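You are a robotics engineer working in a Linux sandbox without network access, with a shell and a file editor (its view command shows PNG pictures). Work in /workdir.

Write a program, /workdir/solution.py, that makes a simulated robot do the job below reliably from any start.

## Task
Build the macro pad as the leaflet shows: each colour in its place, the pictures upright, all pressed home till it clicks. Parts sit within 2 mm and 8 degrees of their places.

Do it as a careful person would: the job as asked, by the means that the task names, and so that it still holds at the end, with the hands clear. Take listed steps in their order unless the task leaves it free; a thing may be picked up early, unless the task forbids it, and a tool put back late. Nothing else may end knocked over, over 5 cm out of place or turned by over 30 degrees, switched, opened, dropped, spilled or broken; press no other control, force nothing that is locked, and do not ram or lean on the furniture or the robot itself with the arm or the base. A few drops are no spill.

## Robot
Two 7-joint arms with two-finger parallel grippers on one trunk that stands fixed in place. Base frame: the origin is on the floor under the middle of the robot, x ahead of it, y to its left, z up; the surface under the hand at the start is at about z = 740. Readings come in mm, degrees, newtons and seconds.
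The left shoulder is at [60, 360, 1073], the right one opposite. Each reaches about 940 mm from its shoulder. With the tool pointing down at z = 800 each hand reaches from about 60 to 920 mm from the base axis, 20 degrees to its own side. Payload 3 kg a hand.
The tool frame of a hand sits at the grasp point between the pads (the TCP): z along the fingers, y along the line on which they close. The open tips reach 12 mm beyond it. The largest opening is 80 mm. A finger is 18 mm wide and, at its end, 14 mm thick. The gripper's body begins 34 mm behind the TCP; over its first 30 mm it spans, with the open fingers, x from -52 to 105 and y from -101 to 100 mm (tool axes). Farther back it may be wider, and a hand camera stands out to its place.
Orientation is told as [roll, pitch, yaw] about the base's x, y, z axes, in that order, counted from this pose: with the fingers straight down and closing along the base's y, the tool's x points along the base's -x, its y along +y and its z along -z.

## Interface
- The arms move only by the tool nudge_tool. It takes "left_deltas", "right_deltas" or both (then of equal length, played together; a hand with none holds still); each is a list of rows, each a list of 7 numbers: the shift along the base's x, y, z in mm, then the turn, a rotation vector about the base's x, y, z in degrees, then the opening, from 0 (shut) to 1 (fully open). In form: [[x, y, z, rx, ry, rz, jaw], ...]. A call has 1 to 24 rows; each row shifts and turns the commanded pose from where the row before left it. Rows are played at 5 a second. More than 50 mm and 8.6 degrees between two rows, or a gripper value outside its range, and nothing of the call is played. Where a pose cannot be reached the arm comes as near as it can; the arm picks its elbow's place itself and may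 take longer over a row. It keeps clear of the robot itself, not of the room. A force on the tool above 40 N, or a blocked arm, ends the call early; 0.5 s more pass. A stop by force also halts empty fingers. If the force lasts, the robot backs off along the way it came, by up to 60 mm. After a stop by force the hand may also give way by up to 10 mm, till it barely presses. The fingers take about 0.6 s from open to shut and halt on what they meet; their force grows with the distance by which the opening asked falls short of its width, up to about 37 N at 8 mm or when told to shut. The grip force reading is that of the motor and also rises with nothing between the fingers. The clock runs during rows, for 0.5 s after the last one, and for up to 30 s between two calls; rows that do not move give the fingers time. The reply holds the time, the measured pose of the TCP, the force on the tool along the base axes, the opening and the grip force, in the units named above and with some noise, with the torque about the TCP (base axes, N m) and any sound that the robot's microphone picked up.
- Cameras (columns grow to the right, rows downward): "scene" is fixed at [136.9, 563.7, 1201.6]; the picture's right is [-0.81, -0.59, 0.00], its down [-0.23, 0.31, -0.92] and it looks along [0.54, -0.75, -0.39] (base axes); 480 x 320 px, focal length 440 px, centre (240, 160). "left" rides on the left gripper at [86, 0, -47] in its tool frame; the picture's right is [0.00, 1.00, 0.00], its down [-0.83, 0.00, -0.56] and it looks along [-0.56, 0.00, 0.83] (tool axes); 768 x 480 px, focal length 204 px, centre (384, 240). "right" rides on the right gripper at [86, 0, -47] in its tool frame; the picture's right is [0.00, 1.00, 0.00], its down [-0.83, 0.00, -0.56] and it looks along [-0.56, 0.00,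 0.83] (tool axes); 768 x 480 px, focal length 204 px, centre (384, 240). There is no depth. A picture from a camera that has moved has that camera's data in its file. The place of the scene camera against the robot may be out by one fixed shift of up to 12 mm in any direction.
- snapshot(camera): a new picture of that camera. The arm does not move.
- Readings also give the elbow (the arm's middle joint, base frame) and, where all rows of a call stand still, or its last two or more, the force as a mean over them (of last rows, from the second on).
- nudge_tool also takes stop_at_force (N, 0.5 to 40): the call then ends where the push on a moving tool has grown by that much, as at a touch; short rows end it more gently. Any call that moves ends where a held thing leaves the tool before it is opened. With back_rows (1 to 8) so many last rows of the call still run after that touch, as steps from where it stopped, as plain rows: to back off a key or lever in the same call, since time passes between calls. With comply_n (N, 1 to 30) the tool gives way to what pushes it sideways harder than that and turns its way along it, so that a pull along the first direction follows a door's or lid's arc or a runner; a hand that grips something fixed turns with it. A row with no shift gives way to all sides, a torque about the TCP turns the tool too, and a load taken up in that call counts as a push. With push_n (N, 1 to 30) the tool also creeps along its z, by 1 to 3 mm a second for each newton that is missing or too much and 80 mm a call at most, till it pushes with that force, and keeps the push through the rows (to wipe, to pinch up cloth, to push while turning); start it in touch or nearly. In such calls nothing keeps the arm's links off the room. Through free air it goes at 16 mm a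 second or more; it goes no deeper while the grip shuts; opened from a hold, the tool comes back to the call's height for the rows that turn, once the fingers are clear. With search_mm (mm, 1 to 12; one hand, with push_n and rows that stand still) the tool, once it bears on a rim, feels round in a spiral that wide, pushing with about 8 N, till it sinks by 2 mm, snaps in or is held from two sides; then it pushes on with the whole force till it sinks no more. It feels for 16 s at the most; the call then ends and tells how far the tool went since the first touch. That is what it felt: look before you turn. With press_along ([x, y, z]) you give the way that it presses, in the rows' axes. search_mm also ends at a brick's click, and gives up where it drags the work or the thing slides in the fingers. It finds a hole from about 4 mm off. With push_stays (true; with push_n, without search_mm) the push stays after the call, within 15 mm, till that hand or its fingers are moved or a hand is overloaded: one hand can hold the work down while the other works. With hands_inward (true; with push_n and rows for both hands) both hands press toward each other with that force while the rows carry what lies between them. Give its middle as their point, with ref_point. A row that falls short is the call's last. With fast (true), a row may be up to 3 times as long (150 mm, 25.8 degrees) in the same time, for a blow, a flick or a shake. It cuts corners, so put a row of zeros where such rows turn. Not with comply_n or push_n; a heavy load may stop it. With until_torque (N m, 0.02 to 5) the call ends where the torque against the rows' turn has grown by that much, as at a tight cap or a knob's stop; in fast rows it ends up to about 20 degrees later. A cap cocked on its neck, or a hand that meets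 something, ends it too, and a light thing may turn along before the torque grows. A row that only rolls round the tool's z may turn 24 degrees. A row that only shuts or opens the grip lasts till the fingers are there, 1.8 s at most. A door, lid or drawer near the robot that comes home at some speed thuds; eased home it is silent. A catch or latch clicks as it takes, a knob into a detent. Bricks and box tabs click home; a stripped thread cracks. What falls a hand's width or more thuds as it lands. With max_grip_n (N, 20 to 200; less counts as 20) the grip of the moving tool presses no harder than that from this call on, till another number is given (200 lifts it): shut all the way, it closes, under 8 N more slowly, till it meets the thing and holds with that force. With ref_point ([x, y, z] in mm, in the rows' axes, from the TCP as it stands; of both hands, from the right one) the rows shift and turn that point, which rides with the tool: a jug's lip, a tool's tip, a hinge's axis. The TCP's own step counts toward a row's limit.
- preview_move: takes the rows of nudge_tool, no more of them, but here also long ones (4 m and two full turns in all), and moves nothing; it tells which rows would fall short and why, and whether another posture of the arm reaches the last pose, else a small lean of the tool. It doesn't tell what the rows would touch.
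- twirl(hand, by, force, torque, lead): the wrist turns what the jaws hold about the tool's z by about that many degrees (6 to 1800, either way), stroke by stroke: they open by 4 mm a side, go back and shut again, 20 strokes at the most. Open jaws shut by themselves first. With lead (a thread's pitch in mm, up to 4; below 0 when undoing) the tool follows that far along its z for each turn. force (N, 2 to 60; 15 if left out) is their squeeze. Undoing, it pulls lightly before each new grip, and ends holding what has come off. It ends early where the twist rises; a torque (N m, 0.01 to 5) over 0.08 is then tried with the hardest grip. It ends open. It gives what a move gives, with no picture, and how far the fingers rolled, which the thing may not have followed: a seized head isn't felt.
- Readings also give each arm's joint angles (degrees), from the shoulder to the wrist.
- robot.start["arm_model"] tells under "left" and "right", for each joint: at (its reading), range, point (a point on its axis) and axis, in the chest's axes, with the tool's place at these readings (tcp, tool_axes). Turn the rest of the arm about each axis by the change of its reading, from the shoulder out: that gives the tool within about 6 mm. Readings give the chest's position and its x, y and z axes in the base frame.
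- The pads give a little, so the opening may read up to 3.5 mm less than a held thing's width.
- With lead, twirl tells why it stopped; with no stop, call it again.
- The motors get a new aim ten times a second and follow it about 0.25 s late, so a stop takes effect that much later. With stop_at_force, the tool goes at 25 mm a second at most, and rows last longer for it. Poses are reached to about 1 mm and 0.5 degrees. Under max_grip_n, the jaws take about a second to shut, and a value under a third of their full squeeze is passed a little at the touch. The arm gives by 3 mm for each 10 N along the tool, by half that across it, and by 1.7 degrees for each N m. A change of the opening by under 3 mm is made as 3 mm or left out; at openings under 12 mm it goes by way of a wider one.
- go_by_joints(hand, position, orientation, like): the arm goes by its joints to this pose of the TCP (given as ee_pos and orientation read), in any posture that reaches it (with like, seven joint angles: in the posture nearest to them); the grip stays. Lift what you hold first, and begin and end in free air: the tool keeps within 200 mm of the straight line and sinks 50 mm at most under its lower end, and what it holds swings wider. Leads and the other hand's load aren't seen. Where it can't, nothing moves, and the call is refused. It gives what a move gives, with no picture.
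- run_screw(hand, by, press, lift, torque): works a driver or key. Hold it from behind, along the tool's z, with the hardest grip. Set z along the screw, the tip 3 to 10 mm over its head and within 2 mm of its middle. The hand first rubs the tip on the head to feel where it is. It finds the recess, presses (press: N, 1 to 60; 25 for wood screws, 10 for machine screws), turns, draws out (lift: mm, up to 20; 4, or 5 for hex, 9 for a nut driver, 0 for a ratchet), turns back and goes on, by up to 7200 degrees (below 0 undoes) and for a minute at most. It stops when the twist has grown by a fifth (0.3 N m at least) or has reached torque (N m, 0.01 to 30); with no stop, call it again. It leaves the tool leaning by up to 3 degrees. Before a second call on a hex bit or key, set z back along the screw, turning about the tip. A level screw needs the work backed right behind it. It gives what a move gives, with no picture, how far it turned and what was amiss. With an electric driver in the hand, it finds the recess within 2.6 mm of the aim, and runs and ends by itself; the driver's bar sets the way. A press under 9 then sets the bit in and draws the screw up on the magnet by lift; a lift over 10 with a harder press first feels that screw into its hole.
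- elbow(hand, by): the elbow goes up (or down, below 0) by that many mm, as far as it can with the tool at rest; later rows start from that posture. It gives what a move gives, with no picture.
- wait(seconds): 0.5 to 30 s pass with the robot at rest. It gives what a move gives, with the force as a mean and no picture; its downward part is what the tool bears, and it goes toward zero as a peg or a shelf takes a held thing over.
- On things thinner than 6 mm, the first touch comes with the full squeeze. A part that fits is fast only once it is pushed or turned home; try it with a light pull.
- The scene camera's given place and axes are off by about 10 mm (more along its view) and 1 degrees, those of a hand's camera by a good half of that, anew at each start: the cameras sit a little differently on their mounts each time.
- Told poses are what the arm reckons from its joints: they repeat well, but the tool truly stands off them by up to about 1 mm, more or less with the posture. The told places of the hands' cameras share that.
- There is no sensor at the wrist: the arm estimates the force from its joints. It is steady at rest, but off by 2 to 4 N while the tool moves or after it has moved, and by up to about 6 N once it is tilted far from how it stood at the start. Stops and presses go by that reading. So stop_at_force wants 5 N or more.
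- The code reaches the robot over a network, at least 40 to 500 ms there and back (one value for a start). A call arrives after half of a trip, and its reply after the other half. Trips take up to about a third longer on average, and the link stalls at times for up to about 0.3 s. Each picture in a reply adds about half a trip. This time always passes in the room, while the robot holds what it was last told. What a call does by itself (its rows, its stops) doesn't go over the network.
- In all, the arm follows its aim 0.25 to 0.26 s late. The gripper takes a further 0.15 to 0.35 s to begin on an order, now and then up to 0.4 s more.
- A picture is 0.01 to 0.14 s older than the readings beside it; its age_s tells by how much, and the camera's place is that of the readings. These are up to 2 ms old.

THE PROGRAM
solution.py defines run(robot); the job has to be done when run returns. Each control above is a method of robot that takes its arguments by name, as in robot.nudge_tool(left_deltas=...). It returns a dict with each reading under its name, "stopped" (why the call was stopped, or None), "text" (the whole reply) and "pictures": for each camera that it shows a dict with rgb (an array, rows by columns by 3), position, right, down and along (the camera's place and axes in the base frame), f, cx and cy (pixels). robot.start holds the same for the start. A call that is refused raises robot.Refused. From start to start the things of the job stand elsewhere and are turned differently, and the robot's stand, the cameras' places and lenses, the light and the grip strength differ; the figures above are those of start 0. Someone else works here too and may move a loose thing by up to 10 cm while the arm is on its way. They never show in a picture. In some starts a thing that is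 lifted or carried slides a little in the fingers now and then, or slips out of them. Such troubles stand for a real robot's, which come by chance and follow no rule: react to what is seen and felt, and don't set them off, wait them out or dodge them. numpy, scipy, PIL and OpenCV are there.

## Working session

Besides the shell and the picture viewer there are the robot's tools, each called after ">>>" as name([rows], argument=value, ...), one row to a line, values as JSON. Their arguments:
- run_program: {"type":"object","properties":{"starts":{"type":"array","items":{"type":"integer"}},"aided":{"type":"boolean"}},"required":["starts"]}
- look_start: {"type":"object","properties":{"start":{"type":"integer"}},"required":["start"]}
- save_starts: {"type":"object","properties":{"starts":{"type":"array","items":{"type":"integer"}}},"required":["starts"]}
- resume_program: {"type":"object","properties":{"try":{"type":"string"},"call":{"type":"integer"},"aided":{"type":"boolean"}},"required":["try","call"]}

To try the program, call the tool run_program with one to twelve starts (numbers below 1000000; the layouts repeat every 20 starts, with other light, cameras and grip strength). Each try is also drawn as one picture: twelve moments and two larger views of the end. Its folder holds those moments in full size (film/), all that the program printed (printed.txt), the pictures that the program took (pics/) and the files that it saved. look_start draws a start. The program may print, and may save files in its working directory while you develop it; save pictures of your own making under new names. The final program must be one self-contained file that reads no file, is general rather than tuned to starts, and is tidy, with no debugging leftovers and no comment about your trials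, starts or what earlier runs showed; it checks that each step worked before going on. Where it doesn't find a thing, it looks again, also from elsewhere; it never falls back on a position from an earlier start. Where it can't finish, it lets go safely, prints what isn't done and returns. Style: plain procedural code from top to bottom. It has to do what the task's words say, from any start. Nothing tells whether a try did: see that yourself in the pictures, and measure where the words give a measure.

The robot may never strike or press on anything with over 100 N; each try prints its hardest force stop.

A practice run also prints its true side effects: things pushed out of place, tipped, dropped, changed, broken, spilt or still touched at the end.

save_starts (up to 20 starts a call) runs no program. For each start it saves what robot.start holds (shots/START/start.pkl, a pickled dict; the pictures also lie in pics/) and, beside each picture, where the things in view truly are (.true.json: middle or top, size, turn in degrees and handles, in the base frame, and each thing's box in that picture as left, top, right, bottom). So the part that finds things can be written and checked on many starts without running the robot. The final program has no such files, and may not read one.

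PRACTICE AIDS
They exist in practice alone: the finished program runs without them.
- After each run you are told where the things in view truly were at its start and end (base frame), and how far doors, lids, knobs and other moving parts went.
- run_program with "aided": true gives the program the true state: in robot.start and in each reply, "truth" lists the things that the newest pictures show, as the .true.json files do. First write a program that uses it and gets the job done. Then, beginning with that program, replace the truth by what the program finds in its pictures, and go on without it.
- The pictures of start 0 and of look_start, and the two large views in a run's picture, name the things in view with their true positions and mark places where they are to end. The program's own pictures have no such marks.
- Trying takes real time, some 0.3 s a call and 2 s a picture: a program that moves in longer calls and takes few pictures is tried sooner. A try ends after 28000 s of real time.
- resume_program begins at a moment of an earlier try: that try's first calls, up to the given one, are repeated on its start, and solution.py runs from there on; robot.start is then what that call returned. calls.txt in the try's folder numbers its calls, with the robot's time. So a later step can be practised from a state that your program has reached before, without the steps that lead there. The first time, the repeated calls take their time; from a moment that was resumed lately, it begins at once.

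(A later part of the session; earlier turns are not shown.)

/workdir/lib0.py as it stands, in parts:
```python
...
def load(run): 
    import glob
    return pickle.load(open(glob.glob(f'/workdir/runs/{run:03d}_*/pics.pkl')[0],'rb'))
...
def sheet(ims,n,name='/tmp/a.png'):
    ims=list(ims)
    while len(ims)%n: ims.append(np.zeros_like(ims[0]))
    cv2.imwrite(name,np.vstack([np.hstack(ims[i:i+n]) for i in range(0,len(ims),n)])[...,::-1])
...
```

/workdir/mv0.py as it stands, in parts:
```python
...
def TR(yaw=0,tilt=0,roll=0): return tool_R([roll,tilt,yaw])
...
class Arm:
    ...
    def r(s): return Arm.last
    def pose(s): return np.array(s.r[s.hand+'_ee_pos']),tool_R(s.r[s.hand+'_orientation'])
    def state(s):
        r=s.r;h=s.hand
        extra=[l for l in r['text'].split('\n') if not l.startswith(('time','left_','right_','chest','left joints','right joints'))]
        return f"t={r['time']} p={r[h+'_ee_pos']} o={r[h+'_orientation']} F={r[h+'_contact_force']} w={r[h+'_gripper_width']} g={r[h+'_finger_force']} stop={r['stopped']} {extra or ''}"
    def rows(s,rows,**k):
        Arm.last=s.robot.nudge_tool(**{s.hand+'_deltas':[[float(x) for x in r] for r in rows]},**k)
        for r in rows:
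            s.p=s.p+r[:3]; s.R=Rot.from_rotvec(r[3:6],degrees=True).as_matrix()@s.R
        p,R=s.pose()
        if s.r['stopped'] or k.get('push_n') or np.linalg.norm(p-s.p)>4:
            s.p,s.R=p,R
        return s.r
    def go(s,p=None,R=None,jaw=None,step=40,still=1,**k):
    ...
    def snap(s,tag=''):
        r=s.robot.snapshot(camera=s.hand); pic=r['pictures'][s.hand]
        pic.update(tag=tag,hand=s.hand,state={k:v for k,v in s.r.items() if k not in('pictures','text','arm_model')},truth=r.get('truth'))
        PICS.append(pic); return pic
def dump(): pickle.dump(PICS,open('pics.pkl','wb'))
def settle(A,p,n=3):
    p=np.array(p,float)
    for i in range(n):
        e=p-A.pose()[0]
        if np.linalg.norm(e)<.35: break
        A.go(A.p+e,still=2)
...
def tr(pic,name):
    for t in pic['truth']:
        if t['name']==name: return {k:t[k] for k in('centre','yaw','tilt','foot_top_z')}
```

>>> run_program(starts=[0], aided=true)

```text
start 0: the program ran to its end; ended at 77 s after 59 calls; force stops 0; side effects: none; picture: runs/007_start0/film.png
truly, at the start (base frame, mm): circuit board middle [603.0, 165.0, 775.0], turned -90.0 degrees; switch plate middle [701.0, 165.0, 761.0], turned -90.0 degrees; volume knob middle [742.0, -139.0, 756.0], turned -19.0 degrees; red switch middle [563.0, -165.0, 757.0], turned 165.0 degrees; orange play keycap middle [584.0, -202.0, 753.0], turned 4.0 degrees; yellow switch middle [800.0, -29.0, 749.0], turned -85.0 degrees; teal camera keycap middle [642.0, 72.0, 753.0], turned 77.0 degrees; blue switch middle [673.0, -130.0, 757.0], turned -170.0 degrees; white bell keycap middle [797.0, -269.0, 745.0], turned 103.0 degrees; green switch middle [651.0, -168.0, 756.0], turned -110.0 degrees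; red microphone keycap middle [617.0, -292.0, 753.0], turned 161.0 degrees; white switch middle [527.0, -301.0, 748.0], turned -85.0 degrees; pink heart keycap middle [538.0, 4.0, 751.0], turned -56.0 degrees; purple switch middle [782.0, -142.0, 749.0], turned -37.0 degrees; black flash keycap middle [565.0, -127.0, 753.0], turned -10.0 degrees; macro pad base middle [630.0, -30.0, 760.0], turned -90.0 degrees
truly, at the end (base frame, mm): circuit board middle [630.0, -30.0, 777.0], turned -90.0 degrees; switch plate middle [630.0, -30.0, 768.0], turned -90.0 degrees; volume knob middle [742.0, -139.0, 756.0], turned -19.0 degrees; red switch middle [563.0, -165.0, 757.0], turned 165.0 degrees; orange play keycap middle [584.0, -202.0, 753.0], turned 4.0 degrees; yellow switch middle [800.0, -29.0, 749.0], turned -85.0 degrees; teal camera keycap middle [642.0, 72.0, 753.0], turned 77.0 degrees; blue switch middle [673.0, -130.0, 757.0], turned -170.0 degrees; white bell keycap middle [797.0, -269.0, 745.0], turned 103.0 degrees; green switch middle [652.0, -168.0, 756.0], turned -110.0 degrees; red microphone keycap middle [617.0, -292.0, 753.0], turned 161.0 degrees; white switch middle [527.0, -301.0, 748.0], turned -85.0 degrees; pink heart keycap middle [538.0, 4.0, 751.0], turned -56.0 degrees; purple switch middle [782.0, -142.0, 749.0], turned -37.0 degrees; black flash keycap middle [565.0, -127.0, 753.0], turned -10.0 degrees; macro pad base middle [630.0, -30.0, 760.0], turned -90.0 degrees
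top=None 
{'centre': [701.0, 165.0, 806.0], 'yaw': -90.0, 'tilt': 0, 'foot_top_z': [803.0, 808.0]}
{'centre': [630.0, -29.0, 781.0], 'yaw': -90.0, 'tilt': 0, 'foot_top_z': [778.0, 784.0]}
0 t=58.5 p=[630.1, -29.6, 786.6] o=[0.1, 0.0, -89.8] F=[-0.7, -0.6, -0.5] w=57.8 g=29.8 stop=None 
1 t=59.7 p=[630.0, -29.3, 783.3] o=[0.1, 0.0, -89.8] F=[-1.2, 0.0, -0.4] w=57.8 g=30.3 stop=None 
2 t=61.0 p=[630.0, -29.3, 780.8] o=[0.1, 0.0, -89.8] F=[-1.2, 0.1, -0.3] w=57.8 g=30.2 stop=None 
3 t=62.2 p=[630.0, -29.4, 778.3] o=[0.0, 0.0, -89.8] F=[-0.3, -0.7, 0.3] w=57.8 g=30.1 stop=None 
short t=63.5 p=[630.3, -29.5, 778.1] o=[-0.2, 0.0, -89.8] F=[-1.4, 0.3, 5.0] w=57.8 g=29.9 stop=None 
4 t=63.5 p=[630.3, -29.5, 778.1] o=[-0.2, 0.0, -89.8] F=[-1.4, 0.3, 5.0] w=57.8 g=29.9 stop=None 
short t=64.7 p=[630.5, -30.0, 777.9] o=[-0.1, 0.0, -89.8] F=[-1.0, 1.0, 10.2] w=57.8 g=30.1 stop=None 
5 t=64.7 p=[630.5, -30.0, 777.9] o=[-0.1, 0.0, -89.8] F=[-1.0, 1.0, 10.2] w=57.8 g=30.1 stop=None 
{'centre': [631.0, -30.0, 769.0], 'yaw': -90.0, 'tilt': 0, 'foot_top_z': [767.0, 772.0]}
open t=67.5 p=[630.5, -29.8, 778.1] o=[-0.2, 0.0, -89.8] F=[-0.3, 0.0, 0.0] w=69.7 g=0.1 stop=None 
short t=68.8 p=[630.0, -29.5, 811.8] o=[-0.2, 0.0, -89.9] F=[0.1, 0.2, 0.1] w=69.7 g=0.1 stop=None 
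{'centre': [630.0, -30.0, 769.0], 'yaw': -90.0, 'tilt': 0, 'foot_top_z': [767.0, 772.0]} {'centre': [630.0, -30.0, 760.0], 'yaw': -90.0, 'tilt': 0, 'foot_top_z': [748.0, 773.0]}
stopped t=75.4 p=[630.4, -10.1, 782.9] o=[0.0, 0.0, -89.8] F=[-1.2, 0.9, 1.5] w=0.0 g=28.5 stop=stopped in row 8 (left hand): the force on the tool changed by as much as was asked; the commanded pose now lies on the row's line, as far along as the tool got ['heard: snap', "stopped in row 8 (left hand): the force on the tool changed by as much as was asked; the commanded pose now lies on the row's line, as far along as the tool got"]
press t=75.4 p=[630.4, -10.1, 782.9] o=[0.0, 0.0, -89.8] F=[-1.2, 0.9, 1.5] w=0.0 g=28.5 stop=stopped in row 8 (left hand): the force on the tool changed by as much as was asked; the commanded pose now lies on the row's line, as far along as the tool got ['heard: snap', "stopped in row 8 (left hand): the force on the tool changed by as much as was asked; the commanded pose now lies on the row's line, as far along as the tool got"]
{'centre': [630.0, -30.0, 768.0], 'yaw': -90.0, 'tilt': 0, 'foot_top_z': [766.0, 771.0]} {'centre': [630.0, -30.0, 760.0], 'yaw': -90.0, 'tilt': 0, 'foot_top_z': [748.0, 773.0]}
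```

```bash
cd /workdir; cut -c1-330 runs/007_start0/printed.txt | head -22; sed -i "s/stop={r\['stopped'\]} {extra or ''}/{'STOP ' if r['stopped'] else ''}{[e[:170] for e in extra] or ''}/" mv0.py; python3 - <<'E'
from lib0 import *
P=load(7)
sheet([cv2.resize(P[i]['rgb'][130:450,160:608][::-1,::-1],None,fx=1.45,fy=1.45,interpolation=cv2.INTER_CUBIC) for i in (0,1,2,3,5,6,7,8,9)],3)
E
```

```text
grip t=10.0 p=[603.3, 164.9, 770.4] o=[-0.1, -0.1, -90.2] F=[-0.6, 1.2, -0.7] w=57.0 g=29.5 stop=None 
{'centre': [603.0, 165.0, 819.0], 'yaw': -90.0, 'tilt': 1, 'foot_top_z': [806.0, 832.0]}
{'centre': [630.0, -30.0, 791.0], 'yaw': -90.0, 'tilt': 1, 'foot_top_z': [778.0, 804.0]}
0 t=20.1 p=[629.9, -30.5, 783.6] o=[-0.1, -0.1, -90.2] F=[-0.5, 0.6, 0.0] w=57.0 g=28.8 stop=None 
1 t=21.3 p=[629.7, -30.4, 780.5] o=[-0.1, -0.1, -90.2] F=[-0.4, 1.6, 0.2] w=57.0 g=29.4 stop=None 
2 t=22.6 p=[629.8, -30.5, 777.6] o=[-0.1, -0.1, -90.2] F=[-0.2, 1.2, 0.4] w=57.0 g=29.2 stop=None 
3 t=23.8 p=[629.7, -30.6, 774.8] o=[-0.1, -0.1, -90.2] F=[-0.4, 1.1, 0.2] w=57.0 g=29.5 stop=None 
4 t=25.0 p=[629.8, -30.6, 772.5] o=[0.0, -0.1, -90.2] F=[-0.4, 0.6, 1.6] w=57.0 g=29.6 stop=None 
short t=26.3 p=[629.8, -30.6, 772.5] o=[0.0, -0.1, -90.2] F=[-2.6, 2.3, 6.5] w=57.0 g=29.5 stop=None 
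5 t=26.3 p=[629.8, -30.6, 772.5] o=[0.0, -0.1, -90.2] F=[-2.6, 2.3, 6.5] w=57.0 g=29.5 stop=None 
{'centre': [630.0, -30.0, 777.0], 'yaw': -90.0, 'tilt': 1, 'foot_top_z': [764.0, 790.0]}
short t=29.1 p=[629.8, -30.6, 772.7] o=[-0.1, -0.1, -90.1] F=[-0.1, 1.1, 0.6] w=69.9 g=0.1 stop=None 
open t=29.1 p=[629.8, -30.6, 772.7] o=[-0.1, -0.1, -90.1] F=[-0.1, 1.1, 0.6] w=69.9 g=0.1 stop=None 
{'centre': [630.0, -30.0, 777.0], 'yaw': -90.0, 'tilt': 0, 'foot_top_z': [764.0, 790.0]} {'centre': [630.0, -30.0, 760.0], 'yaw': -90.0, 'tilt': 0, 'foot_top_z': [748.0, 773.0]}
stopped t=37.5 p=[630.8, -10.8, 778.0] o=[0.3, 0.0, -90.2] F=[0.7, 0.2, 0.0] w=0.0 g=28.5 stop=stopped in row 10 (left hand): the force on the tool changed by as much as was asked; the commanded pose now lies on the row's line, as far along as the tool got ["stopped in row 10 (left hand): the force on the tool changed by as much
press t=37.5 p=[630.8, -10.8, 778.0] o=[0.3, 0.0, -90.2] F=[0.7, 0.2, 0.0] w=0.0 g=28.5 stop=stopped in row 10 (left hand): the force on the tool changed by as much as was asked; the commanded pose now lies on the row's line, as far along as the tool got ["stopped in row 10 (left hand): the force on the tool changed by as much a
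{'centre': [630.0, -30.0, 777.0], 'yaw': -90.0, 'tilt': 0, 'foot_top_z': [764.0, 790.0]} {'centre': [630.0, -30.0, 760.0], 'yaw': -90.0, 'tilt': 0, 'foot_top_z': [748.0, 773.0]}
grip t=48.2 p=[700.3, 165.4, 769.7] o=[0.0, 0.0, -89.8] F=[-0.2, 0.0, 0.0] w=57.8 g=30.1 stop=None 
{'centre': [701.0, 165.0, 806.0], 'yaw': -90.0, 'tilt': 0, 'foot_top_z': [803.0, 808.0]}
{'centre': [630.0, -29.0, 781.0], 'yaw': -90.0, 'tilt': 0, 'foot_top_z': [778.0, 784.0]}
0 t=58.5 p=[630.1, -29.6, 786.6] o=[0.1, 0.0, -89.8] F=[-0.7, -0.6, -0.5] w=57.8 g=29.8 stop=None 
1 t=59.7 p=[630.0, -29.3, 783.3] o=[0.1, 0.0, -89.8] F=[-1.2, 0.0, -0.4] w=57.8 g=30.3 stop=None 
```

View /tmp/a.png

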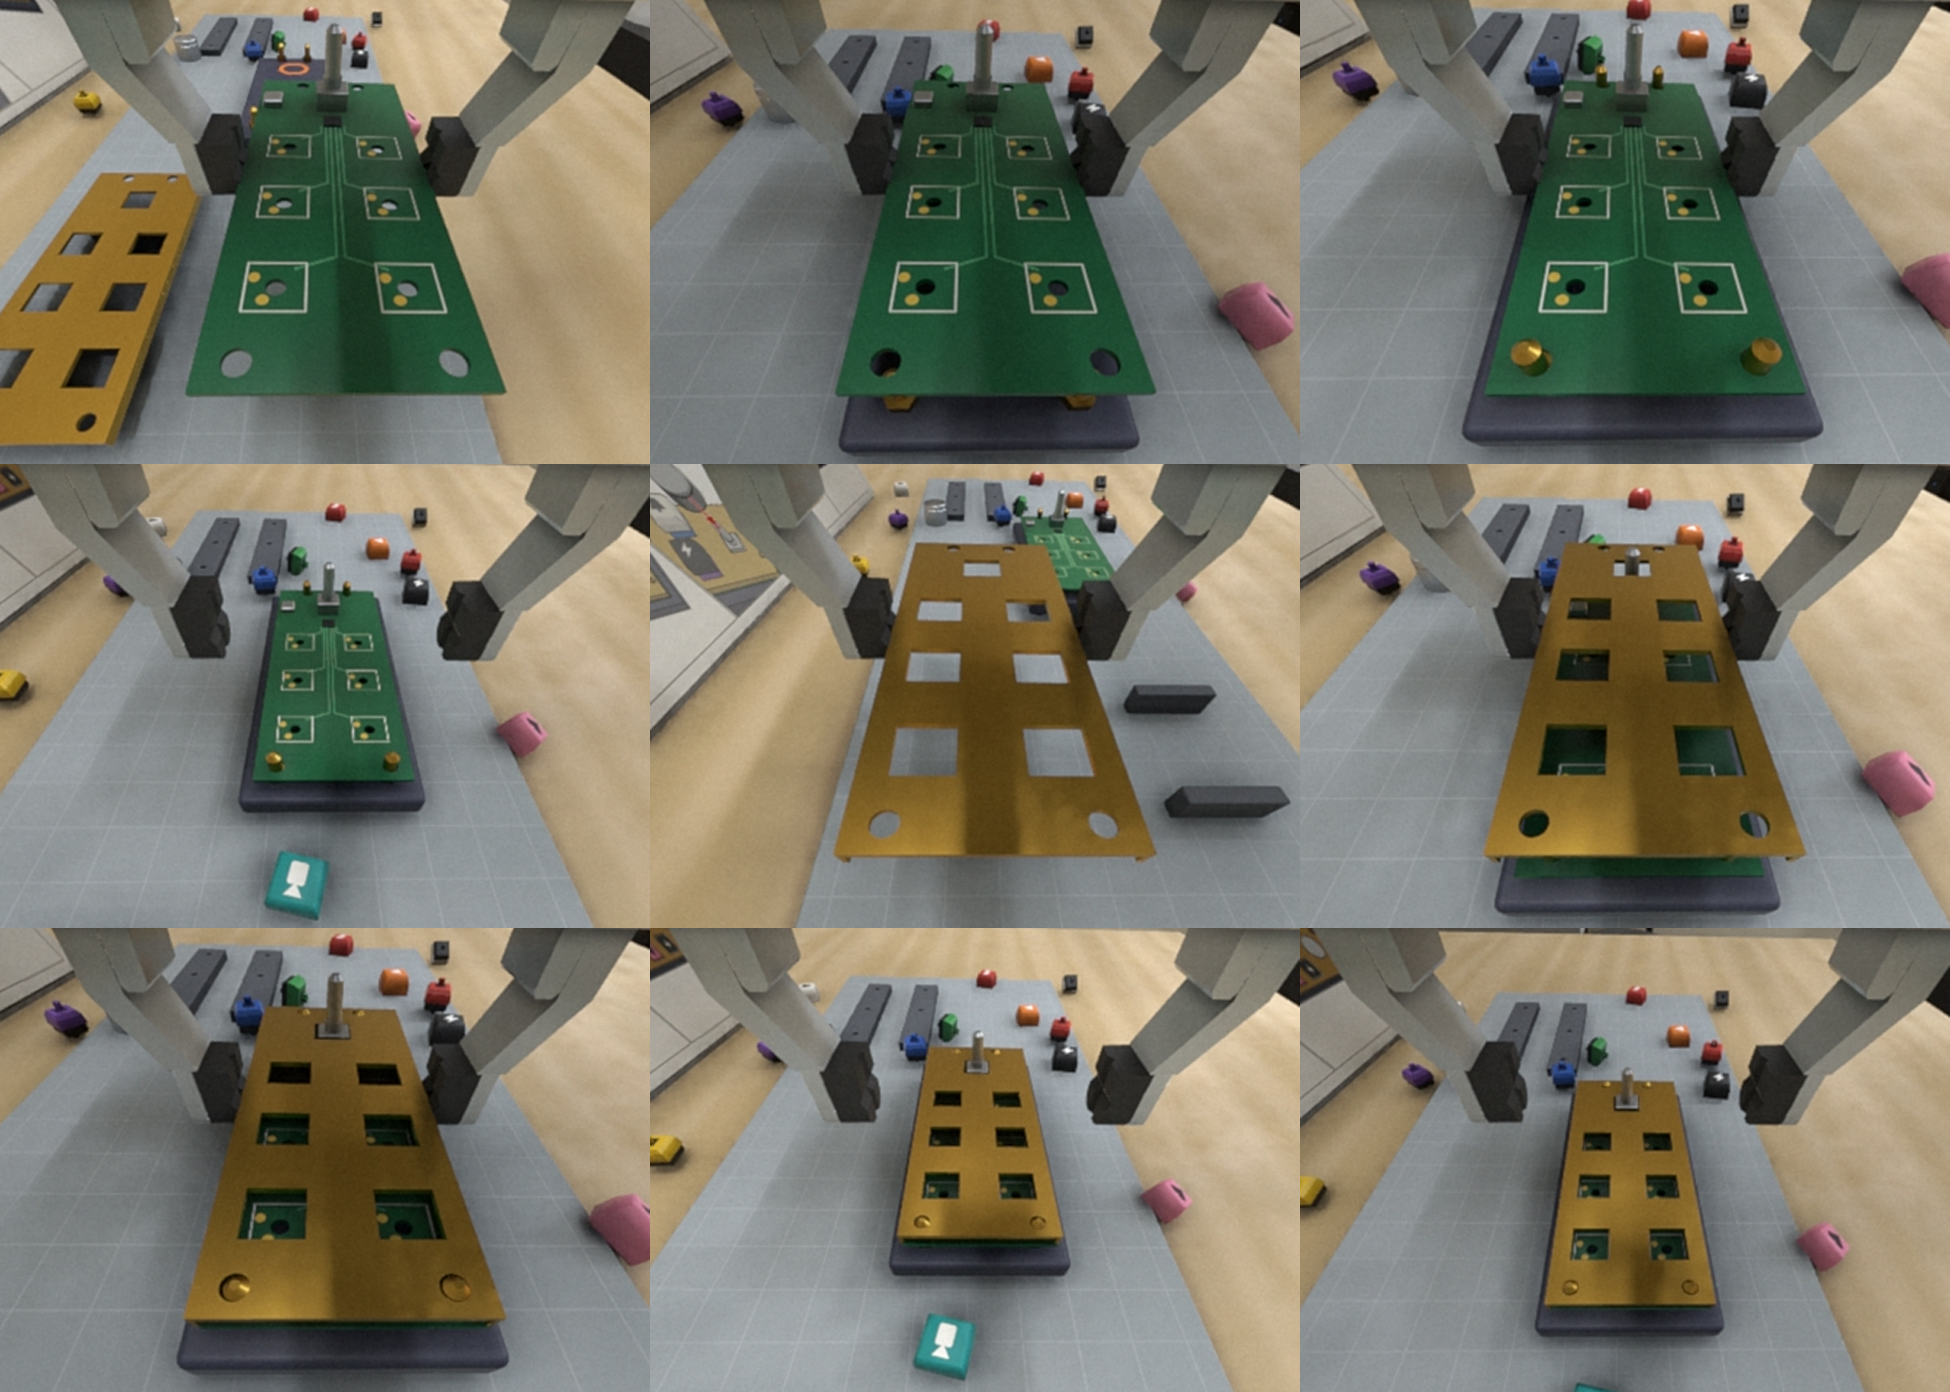

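```bash
cd /workdir; grep -o "heard[^']*" runs/007_start0/printed.txt; tail -2 runs/007_start0/calls.txt; cat > solution.py <<'E'
import sys,pickle,time,os
sys.path.insert(0,'/workdir')
import numpy as np
from mv0 import *
def hole(X,Y): return np.array([630+Y,-30-X])
def wrap(a,m): return (a+m/2)%m-m/2
def run(robot):
    A=Arm(robot,'right'); L=Arm(robot,'left')
    L.go([550,100,900]);L.go([500,350,950],TR(0))
    def job(name,c,z0,yaw,zg,tgt,zt,ty=0,off=(0,0),open_=28,F=20,ztop=0):
        print('==',name,off)
        A.go([*c,820],TR(yaw),jaw=36,still=1)
        A.go([*c,z0+zg+12],still=2); settle(A,[*c,z0+zg+12])
        A.go(jaw=0,still=6); print('grip',A.state())
        A.go([*c,820],still=1); print(tr(A.snap('held'),name))
        t=tgt+off
        A.go([*t,820],TR(ty),still=1)
        z=zt+zg+12
        A.go([*t,z+11],still=2); settle(A,[*t,z+11])
        A.go(A.p+[0,0,-2])
        for i in range(9):
            A.rows([[0,0,-2,0,0,0,0],[0]*7,[0]*7]); print(i,round(A.pose()[0][2]-z,1),A.state())
            if A.r['right_contact_force'][2]>F or 'heard' in A.r['text'] or A.r['stopped']: break
        print(tr(A.snap('down'),name))
        A.go(jaw=open_,still=5)
        A.go([*t,815],still=2); print(tr(A.snap('after'),name))
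        A.go([*tgt,ztop+12+6],jaw=0,still=3)
        A.go([*tgt,ztop+12-8],step=2,stop_at_force=25); print('press',A.state())
        A.go([*t,815],still=2); print(tr(A.snap('after'),name))
    A.go([550,-200,850])
    job('red switch',(563,-165),748,-15,8,hole(-46,15),762.6,ztop=780.6)
    job('blue switch',(673,-130),748,-80,8,hole(14,15),762.6,off=(1.2,0),ztop=780.6)
    job('orange play keycap',(584,-202),748,4,2,hole(-46,15),776,ty=-90,ztop=787)
    job('volume knob',(742,-139),748,-90,8,hole(46,0),776,ty=-90,open_=32,ztop=793)
    dump()
E
```

```text
heard: snap
heard: snap
58 76.4 s nudge_tool
59 76.5 s snapshot
```

>>> resume_program(try="007_start0", call=59, aided=true)

```text
start 0: the program ran to its end; ended at 241 s after 124 calls; force stops 1, the hardest at 40 N; side effects: macro knob is still touched; picture: runs/008_start0/film.png
truly, at the start (base frame, mm): circuit board middle [603.0, 165.0, 775.0], turned -90.0 degrees; switch plate middle [701.0, 165.0, 761.0], turned -90.0 degrees; volume knob middle [742.0, -139.0, 756.0], turned -19.0 degrees; red switch middle [563.0, -165.0, 757.0], turned 165.0 degrees; orange play keycap middle [584.0, -202.0, 753.0], turned 4.0 degrees; yellow switch middle [800.0, -29.0, 749.0], turned -85.0 degrees; teal camera keycap middle [642.0, 72.0, 753.0], turned 77.0 degrees; blue switch middle [673.0, -130.0, 757.0], turned -170.0 degrees; white bell keycap middle [797.0, -269.0, 745.0], turned 103.0 degrees; green switch middle [651.0, -168.0, 756.0], turned -110.0 degrees; red microphone keycap middle [617.0, -292.0, 753.0], turned 161.0 degrees; white switch middle [527.0, -301.0, 748.0], turned -85.0 degrees; pink heart keycap middle [538.0, 4.0, 751.0], turned -56.0 degrees; purple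 switch middle [782.0, -142.0, 749.0], turned -37.0 degrees; black flash keycap middle [565.0, -127.0, 753.0], turned -10.0 degrees; macro pad base middle [630.0, -30.0, 760.0], turned -90.0 degrees
truly, at the end (base frame, mm): circuit board middle [631.0, -29.0, 777.0], turned -90.0 degrees; switch plate middle [631.0, -29.0, 768.0], turned -90.0 degrees; volume knob middle [631.0, -75.0, 785.0], turned -19.0 degrees; red switch middle [646.0, 17.0, 772.0], turned -180.0 degrees; orange play keycap middle [645.0, 17.0, 783.0], turned -91.0 degrees; yellow switch middle [800.0, -29.0, 749.0], turned -85.0 degrees; teal camera keycap middle [642.0, 72.0, 753.0], turned 77.0 degrees; blue switch middle [646.0, -43.0, 772.0], turned -90.0 degrees; white bell keycap middle [797.0, -269.0, 745.0], turned 103.0 degrees; green switch middle [652.0, -168.0, 756.0], turned -110.0 degrees; red microphone keycap middle [618.0, -292.0, 753.0], turned 161.0 degrees; white switch middle [527.0, -301.0, 748.0], turned -85.0 degrees; pink heart keycap middle [538.0, 4.0, 750.0], turned -55.0 degrees; purple switch middle [782.0, -142.0, 749.0], turned -37.0 degrees; black flash keycap middle [564.0, -136.0, 757.0], turned -14.0 degrees; macro pad base middle [631.0, -29.0, 760.0], turned -90.0 degrees
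0 N']
short t=200.9 p=[644.1, 16.3, 805.2] o=[0.2, 0.1, -90.0] F=[0.7, -0.6, 0.7] w=0.0 g=27.5 ['stops so far: 1, the hardest at 40 N']
{'centre': [645.0, 17.0, 783.0], 'yaw': -91.0, 'tilt': 0, 'foot_top_z': [778.0, 789.0]}
== volume knob (0, 0)
grip t=210.8 p=[742.4, -139.1, 767.7] o=[-0.3, -0.2, -89.9] F=[1.1, -0.1, 0.7] w=21.3 g=36.7 ['stops so far: 1, the hardest at 40 N']
{'centre': [743.0, -138.0, 809.0], 'yaw': -18.0, 'tilt': 1, 'foot_top_z': [801.0, 818.0]}
0 7.5 t=221.1 p=[630.2, -76.2, 803.5] o=[-0.3, -0.2, -89.9] F=[-0.2, -0.8, -0.6] w=21.3 g=36.6 ['stops so far: 1, the hardest at 40 N']
1 5.1 t=222.3 p=[630.2, -76.0, 801.1] o=[-0.3, -0.2, -89.9] F=[-0.6, -0.1, 0.1] w=21.3 g=37.2 ['stops so far: 1, the hardest at 40 N']
2 3.7 t=223.6 p=[630.1, -76.0, 799.7] o=[-0.3, -0.2, -89.9] F=[0.0, -0.1, -0.3] w=21.3 g=36.7 ['stops so far: 1, the hardest at 40 N']
3 1.5 t=224.8 p=[630.3, -76.0, 797.5] o=[-0.3, -0.2, -89.9] F=[0.0, -1.5, 1.4] w=21.3 g=36.8 ['stops so far: 1, the hardest at 40 N']
4 1.1 t=226.0 p=[630.6, -75.8, 797.1] o=[-0.3, -0.2, -89.9] F=[-1.3, -1.2, 5.2] w=21.3 g=37.2 ['stops so far: 1, the hardest at 40 N']
5 1.2 t=227.3 p=[631.0, -75.6, 797.2] o=[-0.3, -0.1, -89.9] F=[-2.3, -1.6, 9.0] w=21.3 g=37.3 ['stops so far: 1, the hardest at 40 N']
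6 1.2 t=228.5 p=[630.9, -75.6, 797.2] o=[-0.1, -0.1, -89.9] F=[-0.7, -2.0, 10.4] w=21.3 g=36.9 ['stops so far: 1, the hardest at 40 N']
7 1.1 t=229.7 p=[631.1, -75.5, 797.1] o=[-0.2, -0.1, -89.9] F=[-3.1, -1.8, 14.7] w=21.3 g=37.0 ['stops so far: 1, the hardest at 40 N']
8 -0.2 t=231.0 p=[630.9, -75.7, 795.8] o=[-0.2, 0.0, -89.9] F=[-4.7, -4.1, 16.2] w=21.3 g=37.2 ['heard: snap', 'stops so far: 1, the hardest at 40 N']
{'centre': [631.0, -75.0, 785.0], 'yaw': -19.0, 'tilt': 0, 'foot_top_z': [777.0, 794.0]}
short t=235.5 p=[629.1, -75.9, 806.6] o=[-0.2, 0.0, -89.9] F=[0.4, 0.0, 0.1] w=32.4 g=0.0 ['stops so far: 1, the hardest at 40 N']
{'centre': [631.0, -75.0, 785.0], 'yaw': -19.0, 'tilt': 0, 'foot_top_z': [777.0, 794.0]}
short t=239.4 p=[630.6, -76.1, 805.6] o=[0.0, 0.2, -89.9] F=[-5.4, -3.3, 17.6] w=0.0 g=26.1 ['stops so far: 1, the hardest at 40 N']
press t=239.4 p=[630.6, -76.1, 805.6] o=[0.0, 0.2, -89.9] F=[-5.4, -3.3, 17.6] w=0.0 g=26.1 ['stops so far: 1, the hardest at 40 N']
short t=240.6 p=[629.4, -75.9, 806.0] o=[-0.2, 0.0, -89.9] F=[0.4, -0.9, -0.1] w=0.0 g=25.6 ['stops so far: 1, the hardest at 40 N']
{'centre': [631.0, -75.0, 785.0], 'yaw': -19.0, 'tilt': 0, 'foot_top_z': [777.0, 794.0]}
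```

```bash
cd /workdir; sed "s/, 'stops so far[^']*'//; s/\['stops so far[^']*'\]//" runs/008_start0/printed.txt | cut -c1-200 | head -64; python3 - <<'E'
from lib0 import *
P=load(8)
sheet([cv2.resize(p['rgb'][250:410,284:484][::-1,::-1],None,fx=2.4,fy=2.4,interpolation=cv2.INTER_CUBIC) for p in P],4)
E
```

```text
== red switch (0, 0)
short t=87.8 p=[563.3, -165.1, 770.4] o=[0.8, -0.1, -15.0] F=[-4.3, -3.4, 14.5] w=35.9 g=0.1 
short t=90.3 p=[563.4, -164.8, 770.1] o=[1.3, -0.1, -14.8] F=[-7.8, -5.2, 23.4] w=35.4 g=0.1 
stopped t=91.5 p=[564.4, -164.8, 767.9] o=[1.5, 0.0, -15.2] F=[1.3, -0.2, 0.4] w=14.6 g=36.7 STOP ['stops so far: 1, the hardest at 40 N', 'stopped in row 1 (right hand): the force on the tool passed 
grip t=91.5 p=[564.4, -164.8, 767.9] o=[1.5, 0.0, -15.2] F=[1.3, -0.2, 0.4] w=14.6 g=36.7 STOP ['stops so far: 1, the hardest at 40 N', 'stopped in row 1 (right hand): the force on the tool passed its
{'centre': [562.0, -165.0, 812.0], 'yaw': 165.0, 'tilt': 25, 'foot_top_z': [800.0, 823.0]}
0 7.1 t=100.8 p=[644.7, 16.4, 789.7] o=[-0.2, 0.1, 0.1] F=[0.0, -1.6, -0.7] w=14.6 g=37.2 
1 5.2 t=102.0 p=[644.8, 16.3, 787.8] o=[-0.2, 0.1, 0.1] F=[-0.2, 0.0, 0.5] w=14.6 g=36.6 
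2 4.2 t=103.2 p=[645.5, 16.7, 786.8] o=[-0.1, 0.0, 0.1] F=[1.3, 0.5, 2.5] w=14.6 g=36.7 
3 3.9 t=104.5 p=[645.8, 16.6, 786.5] o=[-0.1, -0.1, 0.1] F=[1.8, 1.0, 5.0] w=14.6 g=36.7 
4 2.7 t=105.7 p=[646.0, 16.1, 785.3] o=[0.1, -0.1, 0.0] F=[0.3, -1.5, 7.4] w=14.6 g=37.2 
5 2.6 t=106.9 p=[646.0, 16.1, 785.2] o=[0.2, -0.2, 0.0] F=[-0.3, -3.2, 10.0] w=14.6 g=36.5 
6 2.6 t=108.2 p=[645.9, 16.1, 785.2] o=[0.3, -0.3, 0.0] F=[-2.5, -4.6, 13.7] w=14.6 g=36.5 
7 2.5 t=109.4 p=[646.0, 16.1, 785.1] o=[0.4, -0.3, 0.0] F=[-4.5, -5.7, 17.7] w=14.6 g=37.2 
8 2.4 t=110.7 p=[646.0, 16.1, 785.0] o=[0.6, -0.4, 0.1] F=[-6.5, -7.3, 21.7] w=14.6 g=36.7 
{'centre': [645.0, 16.0, 776.0], 'yaw': -180.0, 'tilt': 24, 'foot_top_z': [764.0, 787.0]}
short t=115.2 p=[643.5, 16.1, 805.5] o=[-0.3, -0.1, 0.1] F=[-1.0, 0.5, -0.4] w=28.6 g=0.1 
{'centre': [645.0, 16.0, 773.0], 'yaw': 180.0, 'tilt': 0, 'foot_top_z': [764.0, 782.0]}
short t=119.1 p=[645.6, 16.3, 793.4] o=[-0.1, -0.3, 0.1] F=[-4.5, -2.4, 13.5] w=0.0 g=24.8 ['heard: snap']
press t=119.1 p=[645.6, 16.3, 793.4] o=[-0.1, -0.3, 0.1] F=[-4.5, -2.4, 13.5] w=0.0 g=24.8 ['heard: snap']
short t=120.3 p=[644.2, 15.6, 806.1] o=[-0.2, -0.1, 0.1] F=[0.1, 0.4, -0.6] w=0.0 g=25.0 
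{'centre': [645.0, 16.0, 772.0], 'yaw': -180.0, 'tilt': 0, 'foot_top_z': [763.0, 781.0]}
== blue switch (1.2, 0)
grip t=131.2 p=[672.5, -130.0, 768.1] o=[0.2, 0.2, -79.8] F=[-1.1, -0.4, -0.8] w=14.3 g=37.7 
{'centre': [673.0, -128.0, 811.0], 'yaw': -170.0, 'tilt': 2, 'foot_top_z': [801.0, 820.0]}
0 6.9 t=142.8 p=[645.9, -44.0, 789.5] o=[0.1, 0.1, -0.3] F=[-0.2, 0.4, 0.6] w=14.3 g=37.0 
1 4.8 t=144.0 p=[645.7, -43.8, 787.4] o=[0.1, 0.1, -0.3] F=[0.2, 0.5, 0.4] w=14.3 g=37.0 
2 2.5 t=145.2 p=[645.8, -43.9, 785.1] o=[0.1, 0.1, -0.3] F=[1.2, -0.2, 1.3] w=14.3 g=36.9 
3 1.3 t=146.5 p=[646.0, -43.9, 783.9] o=[0.1, 0.1, -0.3] F=[0.2, -0.4, 2.2] w=14.3 g=36.6 
4 1.1 t=147.7 p=[646.3, -43.8, 783.7] o=[0.2, 0.0, -0.3] F=[0.0, -0.8, 4.8] w=14.3 g=37.0 
5 0.9 t=149.0 p=[646.5, -43.7, 783.5] o=[0.2, -0.1, -0.2] F=[-0.8, -1.1, 7.9] w=14.3 g=37.1 
6 0.6 t=150.2 p=[646.4, -43.7, 783.2] o=[0.1, -0.1, -0.2] F=[-2.1, -2.5, 11.3] w=14.3 g=36.8 ['heard: snap']
{'centre': [645.0, -44.0, 773.0], 'yaw': -90.0, 'tilt': 1, 'foot_top_z': [763.0, 782.0]}
short t=154.3 p=[645.7, -44.6, 810.8] o=[0.1, 0.0, -0.2] F=[-0.1, -0.8, 0.5] w=28.4 g=0.1 
{'centre': [645.0, -44.0, 772.0], 'yaw': -90.0, 'tilt': 0, 'foot_top_z': [763.0, 781.0]}
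short t=158.2 p=[645.0, -43.1, 793.3] o=[0.1, -0.1, 0.1] F=[-7.0, -5.1, 18.9] w=0.0 g=26.0 
press t=158.2 p=[645.0, -43.1, 793.3] o=[0.1, -0.1, 0.1] F=[-7.0, -5.1, 18.9] w=0.0 g=26.0 
short t=159.4 p=[646.0, -44.3, 806.5] o=[0.1, 0.0, 0.1] F=[-0.1, -1.2, -0.2] w=0.0 g=26.8 
{'centre': [645.0, -44.0, 772.0], 'yaw': -90.0, 'tilt': 0, 'foot_top_z': [763.0, 781.0]}
== orange play keycap (0, 0)
grip t=169.1 p=[584.4, -201.7, 761.5] o=[0.0, -0.1, 3.7] F=[1.1, -0.9, 0.2] w=17.3 g=37.2 
{'centre': [584.0, -202.0, 812.0], 'yaw': 4.0, 'tilt': 0, 'foot_top_z': [807.0, 818.0]}
0 7.0 t=181.3 p=[645.4, 15.8, 797.0] o=[-0.1, -0.1, -90.0] F=[-0.2, -0.6, 1.2] w=17.3 g=37.2 
1 5.2 t=182.5 p=[645.4, 15.9, 795.2] o=[-0.1, -0.1, -90.0] F=[-0.7, -1.0, -0.8] w=17.3 g=37.1 
2 3.6 t=183.8 p=[645.4, 15.8, 793.6] o=[-0.1, -0.1, -90.0] F=[0.7, -0.5, -0.1] w=17.3 g=36.6 
3 1.2 t=185.0 p=[645.4, 16.1, 791.2] o=[-0.1, -0.1, -90.0] F=[0.7, 0.3, 0.5] w=17.3 g=37.1 
4 1.1 t=186.3 p=[645.6, 16.3, 791.1] o=[0.0, 0.0, -90.0] F=[0.0, -0.1, 3.7] w=17.3 g=36.7 
5 1.0 t=187.5 p=[645.9, 16.5, 791.0] o=[0.0, 0.0, -90.0] F=[-2.3, -2.3, 8.3] w=17.3 g=36.9 
6 0.9 t=188.7 p=[646.0, 16.8, 790.9] o=[0.1, 0.0, -90.0] F=[-1.6, -1.8, 11.2] w=17.3 g=36.9 
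7 0.8 t=190.0 p=[646.1, 16.9, 790.8] o=[0.1, 0.1, -90.0] F=[-3.2, -3.0, 15.0] w=17.3 g=37.5 
8 0.8 t=191.2 p=[646.1, 16.9, 790.8] o=[0.1, 0.1, -90.0] F=[-4.1, -3.5, 17.1] w=17.3 g=36.8 
{'centre': [646.0, 17.0, 783.0], 'yaw': -90.0, 'tilt': 0, 'foot_top_z': [778.0, 789.0]}
short t=194.5 p=[646.1, 16.9, 791.1] o=[0.1, 0.1, -90.0] F=[0.7, 0.3, -0.1] w=28.1 g=0.0 
short t=195.8 p=[644.0, 14.8, 805.0] o=[0.2, 0.1, -90.0] F=[0.3, -0.6, -0.6] w=28.1 g=0.0 
{'centre': [645.0, 17.0, 783.0], 'yaw': -91.0, 'tilt': 0, 'foot_top_z': [778.0, 789.0]}
short t=199.7 p=[646.0, 16.2, 800.7] o=[0.3, 0.1, -90.0] F=[-4.6, -5.1, 18.1] w=0.0 g=27.8 
press t=199.7 p=[646.0, 16.2, 800.7] o=[0.3, 0.1, -90.0] F=[-4.6, -5.1, 18.1] w=0.0 g=27.8 
short t=200.9 p=[644.1, 16.3, 805.2] o=[0.2, 0.1, -90.0] F=[0.7, -0.6, 0.7] w=0.0 g=27.5 
{'centre': [645.0, 17.0, 783.0], 'yaw': -91.0, 'tilt': 0, 'foot_top_z': [778.0, 789.0]}
== volume knob (0, 0)
grip t=210.8 p=[742.4, -139.1, 767.7] o=[-0.3, -0.2, -89.9] F=[1.1, -0.1, 0.7] w=21.3 g=36.7 
{'centre': [743.0, -138.0, 809.0], 'yaw': -18.0, 'tilt': 1, 'foot_top_z': [801.0, 818.0]}
0 7.5 t=221.1 p=[630.2, -76.2, 803.5] o=[-0.3, -0.2, -89.9] F=[-0.2, -0.8, -0.6] w=21.3 g=36.6 
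1 5.1 t=222.3 p=[630.2, -76.0, 801.1] o=[-0.3, -0.2, -89.9] F=[-0.6, -0.1, 0.1] w=21.3 g=37.2 
```

View /tmp/a.png

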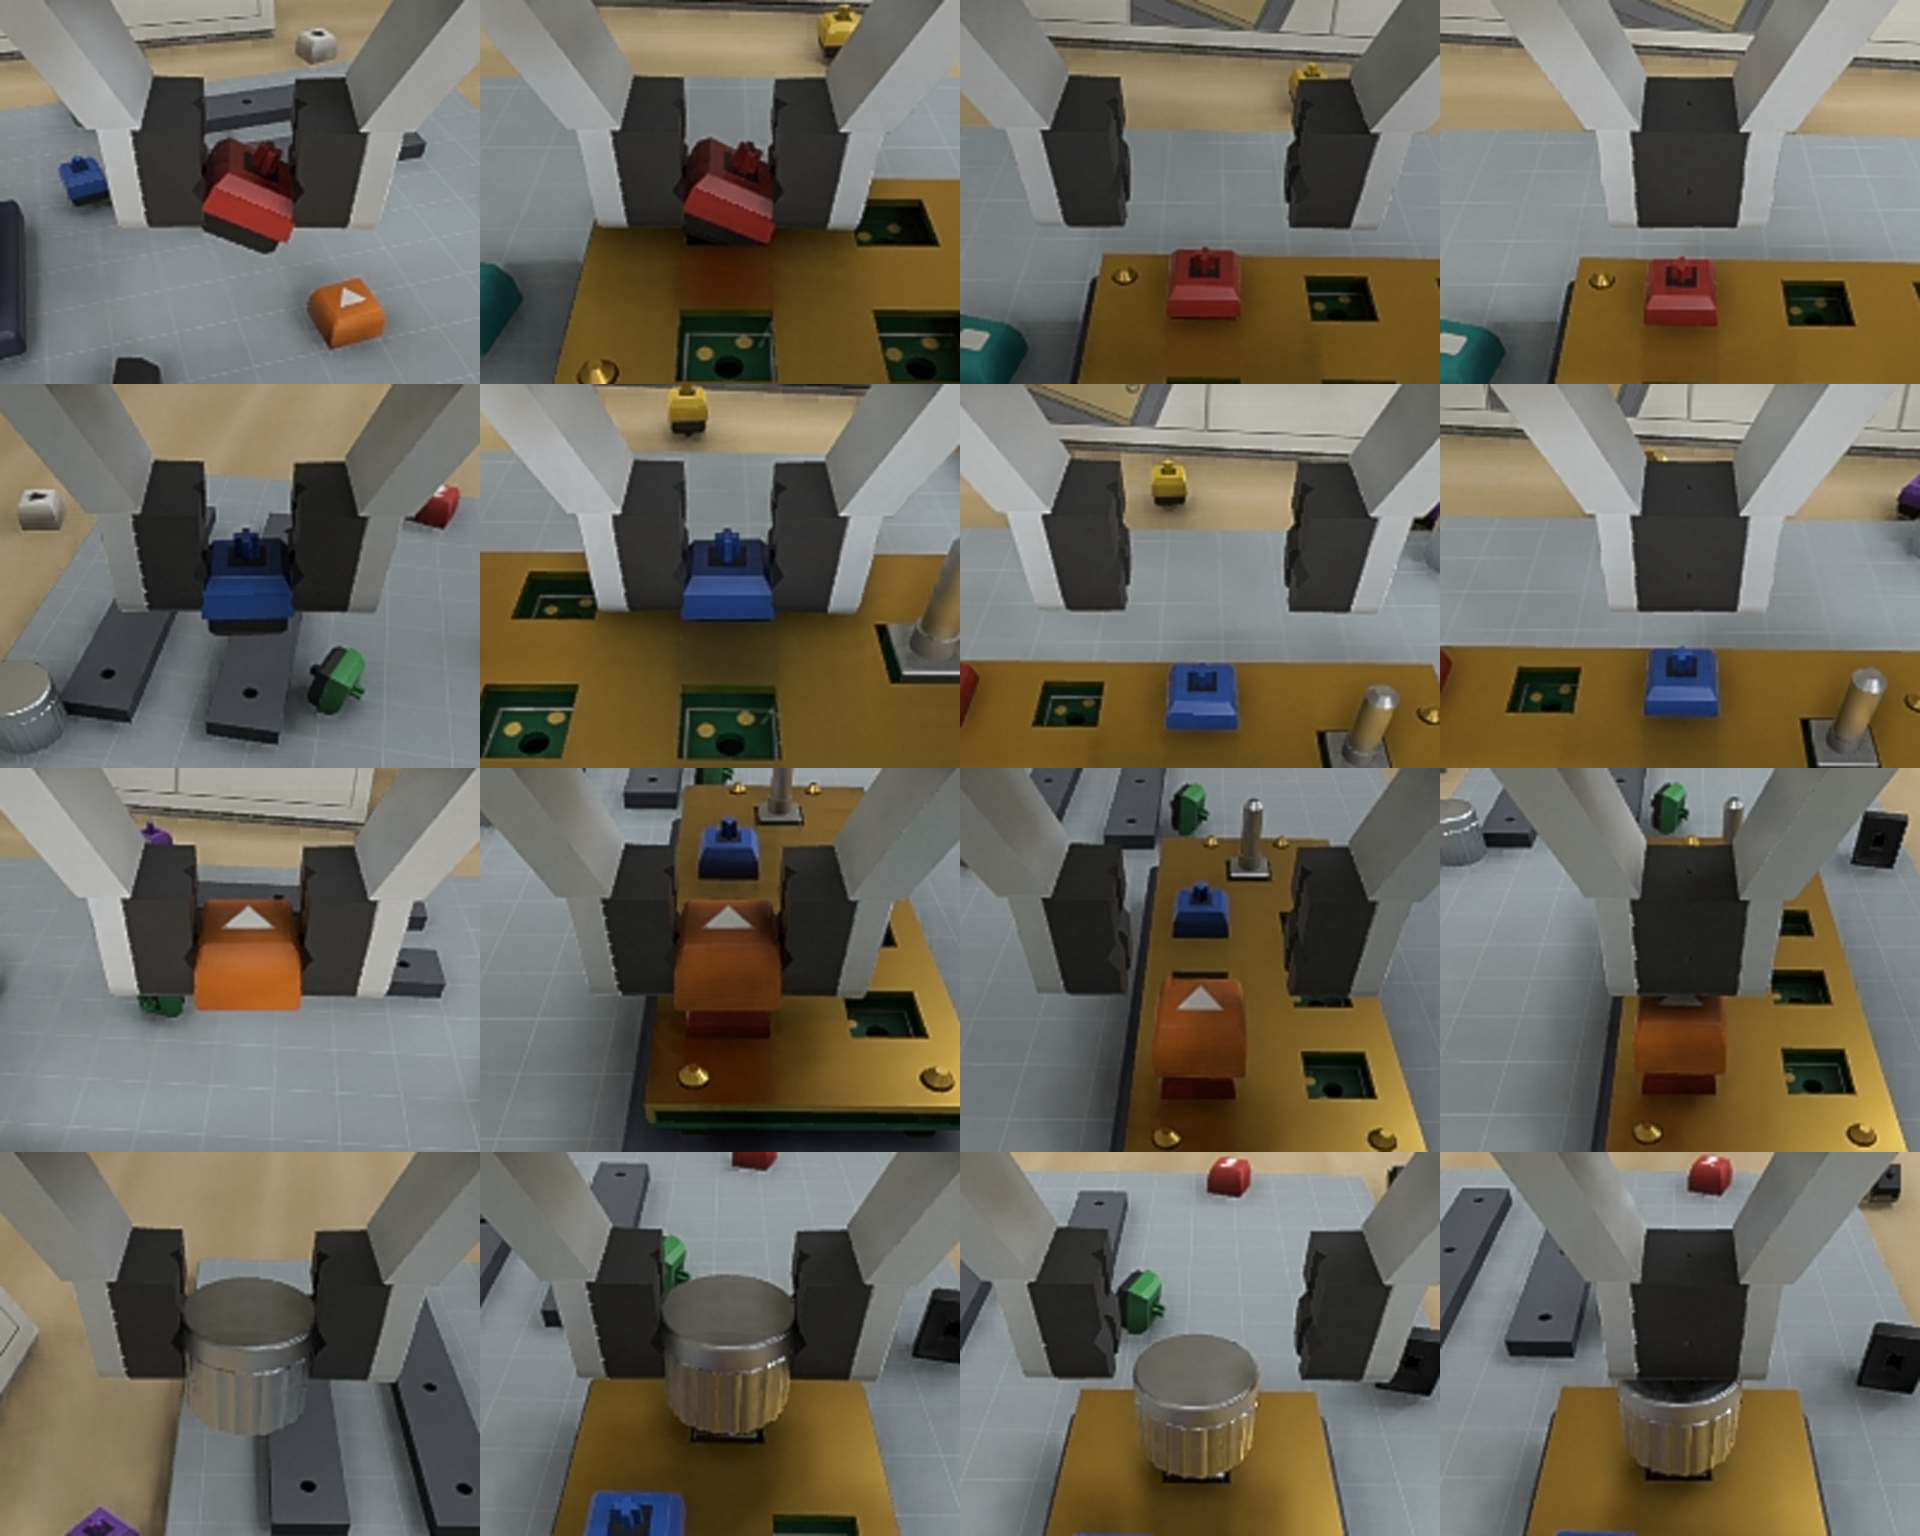

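```bash
cd /workdir; tail -2 runs/008_start0/calls.txt; sed -i "s/'left joints','right joints'/'left joints','right joints','stops so far'/" mv0.py; cat > solution.py <<'E'
import sys,pickle,time,os
sys.path.insert(0,'/workdir')
import numpy as np
from mv0 import *
def hole(X,Y): return np.array([631+Y,-29-X])
def run(robot):
    A=Arm(robot,'right'); L=Arm(robot,'left')
    A.go(A.p+[0,0,20],still=2); A.p,A.R=A.pose()
    t=hole(-46,15)
    A.go([*t,825],TR(-90),still=2); A.go([*t,803],still=2); settle(A,[*t,803])
    for F in (10,20,25,30):
        A.rows([[0]*7]*8,push_n=F); print(F,A.state())
    A.go(A.p+[0,0,25],still=2);print(A.state()); A.p,A.R=A.pose()
    p=A.snap(); print(tr(p,'orange play keycap'),tr(p,'macro pad base'))
    A.go(jaw=80,still=3)
    c=np.array([564,-136,790.])
    for yaw in (0,-45,-90,-135,45,90):
        f=np.array([np.cos(np.radians(yaw)),np.sin(np.radians(yaw)),0])
        A.go([A.p[0],A.p[1],815]); A.go(c+f*30+[0,0,25],TR(yaw)); A.go(c+f*30,still=2); p=A.snap('cap')
    print(tr(p,'black flash keycap'))
    dump()
E
```

```text
182 240.6 s nudge_tool
183 240.7 s snapshot
```

>>> resume_program(try="008_start0", call=183, aided=true)

```text
start 0: the program ran to its end; ended at 292 s after 36 calls; force stops 1, the hardest at 40 N; side effects: none; picture: runs/009_start0/film.png
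truly, at the start (base frame, mm): circuit board middle [603.0, 165.0, 775.0], turned -90.0 degrees; switch plate middle [701.0, 165.0, 761.0], turned -90.0 degrees; volume knob middle [742.0, -139.0, 756.0], turned -19.0 degrees; red switch middle [563.0, -165.0, 757.0], turned 165.0 degrees; orange play keycap middle [584.0, -202.0, 753.0], turned 4.0 degrees; yellow switch middle [800.0, -29.0, 749.0], turned -85.0 degrees; teal camera keycap middle [642.0, 72.0, 753.0], turned 77.0 degrees; blue switch middle [673.0, -130.0, 757.0], turned -170.0 degrees; white bell keycap middle [797.0, -269.0, 745.0], turned 103.0 degrees; green switch middle [651.0, -168.0, 756.0], turned -110.0 degrees; red microphone keycap middle [617.0, -292.0, 753.0], turned 161.0 degrees; white switch middle [527.0, -301.0, 748.0], turned -85.0 degrees; pink heart keycap middle [538.0, 4.0, 751.0], turned -56.0 degrees; purple switch middle [782.0, -142.0, 749.0], turned -37.0 degrees; black flash keycap middle [565.0, -127.0, 753.0], turned -10.0 degrees; macro pad base middle [630.0, -30.0, 760.0], turned -90.0 degrees
truly, at the end (base frame, mm): circuit board middle [631.0, -29.0, 777.0], turned -90.0 degrees; switch plate middle [631.0, -29.0, 768.0], turned -90.0 degrees; volume knob middle [631.0, -75.0, 785.0], turned -19.0 degrees; red switch middle [646.0, 17.0, 772.0], turned 180.0 degrees; orange play keycap middle [646.0, 17.0, 782.0], turned -91.0 degrees; yellow switch middle [800.0, -29.0, 749.0], turned -85.0 degrees; teal camera keycap middle [643.0, 73.0, 753.0], turned 77.0 degrees; blue switch middle [646.0, -43.0, 772.0], turned -90.0 degrees; green switch middle [652.0, -168.0, 756.0], turned -110.0 degrees; red microphone keycap middle [618.0, -291.0, 753.0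], turned 161.0 degrees; white switch middle [527.0, -301.0, 748.0], turned -85.0 degrees; pink heart keycap middle [538.0, 4.0, 750.0], turned -55.0 degrees; purple switch middle [782.0, -142.0, 749.0], turned -37.0 degrees; black flash keycap middle [564.0, -135.0, 757.0], turned -14.0 degrees; macro pad base middle [631.0, -29.0, 760.0], turned -90.0 degrees; grey project board middle [656.0, -29.0, 751.0], turned -90.0 degrees
10 t=249.8 p=[646.7, 17.2, 800.9] o=[0.0, 0.1, -89.9] F=[-0.9, -2.1, 10.3] w=0.0 g=25.7 
20 t=252.0 p=[647.1, 16.9, 799.8] o=[0.0, 0.1, -89.8] F=[-4.3, -3.5, 18.7] w=0.0 g=25.6 ['heard: snap']
25 t=254.3 p=[647.8, 16.9, 799.8] o=[0.0, 0.1, -89.8] F=[-5.7, -6.8, 26.1] w=0.0 g=25.8 
30 t=256.6 p=[648.7, 16.6, 799.6] o=[0.2, 0.1, -89.8] F=[-4.9, -7.6, 31.2] w=0.0 g=26.2 
short t=257.8 p=[646.4, 16.8, 808.0] o=[0.0, 0.0, -90.2] F=[0.4, -0.6, -1.5] w=0.0 g=25.7 
t=257.8 p=[646.4, 16.8, 808.0] o=[0.0, 0.0, -90.2] F=[0.4, -0.6, -1.5] w=0.0 g=25.7 
{'centre': [646.0, 17.0, 782.0], 'yaw': -91.0, 'tilt': 0, 'foot_top_z': [777.0, 788.0]} {'centre': [631.0, -29.0, 760.0], 'yaw': -90.0, 'tilt': 0, 'foot_top_z': [748.0, 773.0]}
{'centre': [564.0, -135.0, 757.0], 'yaw': -14.0, 'tilt': 92, 'foot_top_z': [748.0, 766.0]}
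```

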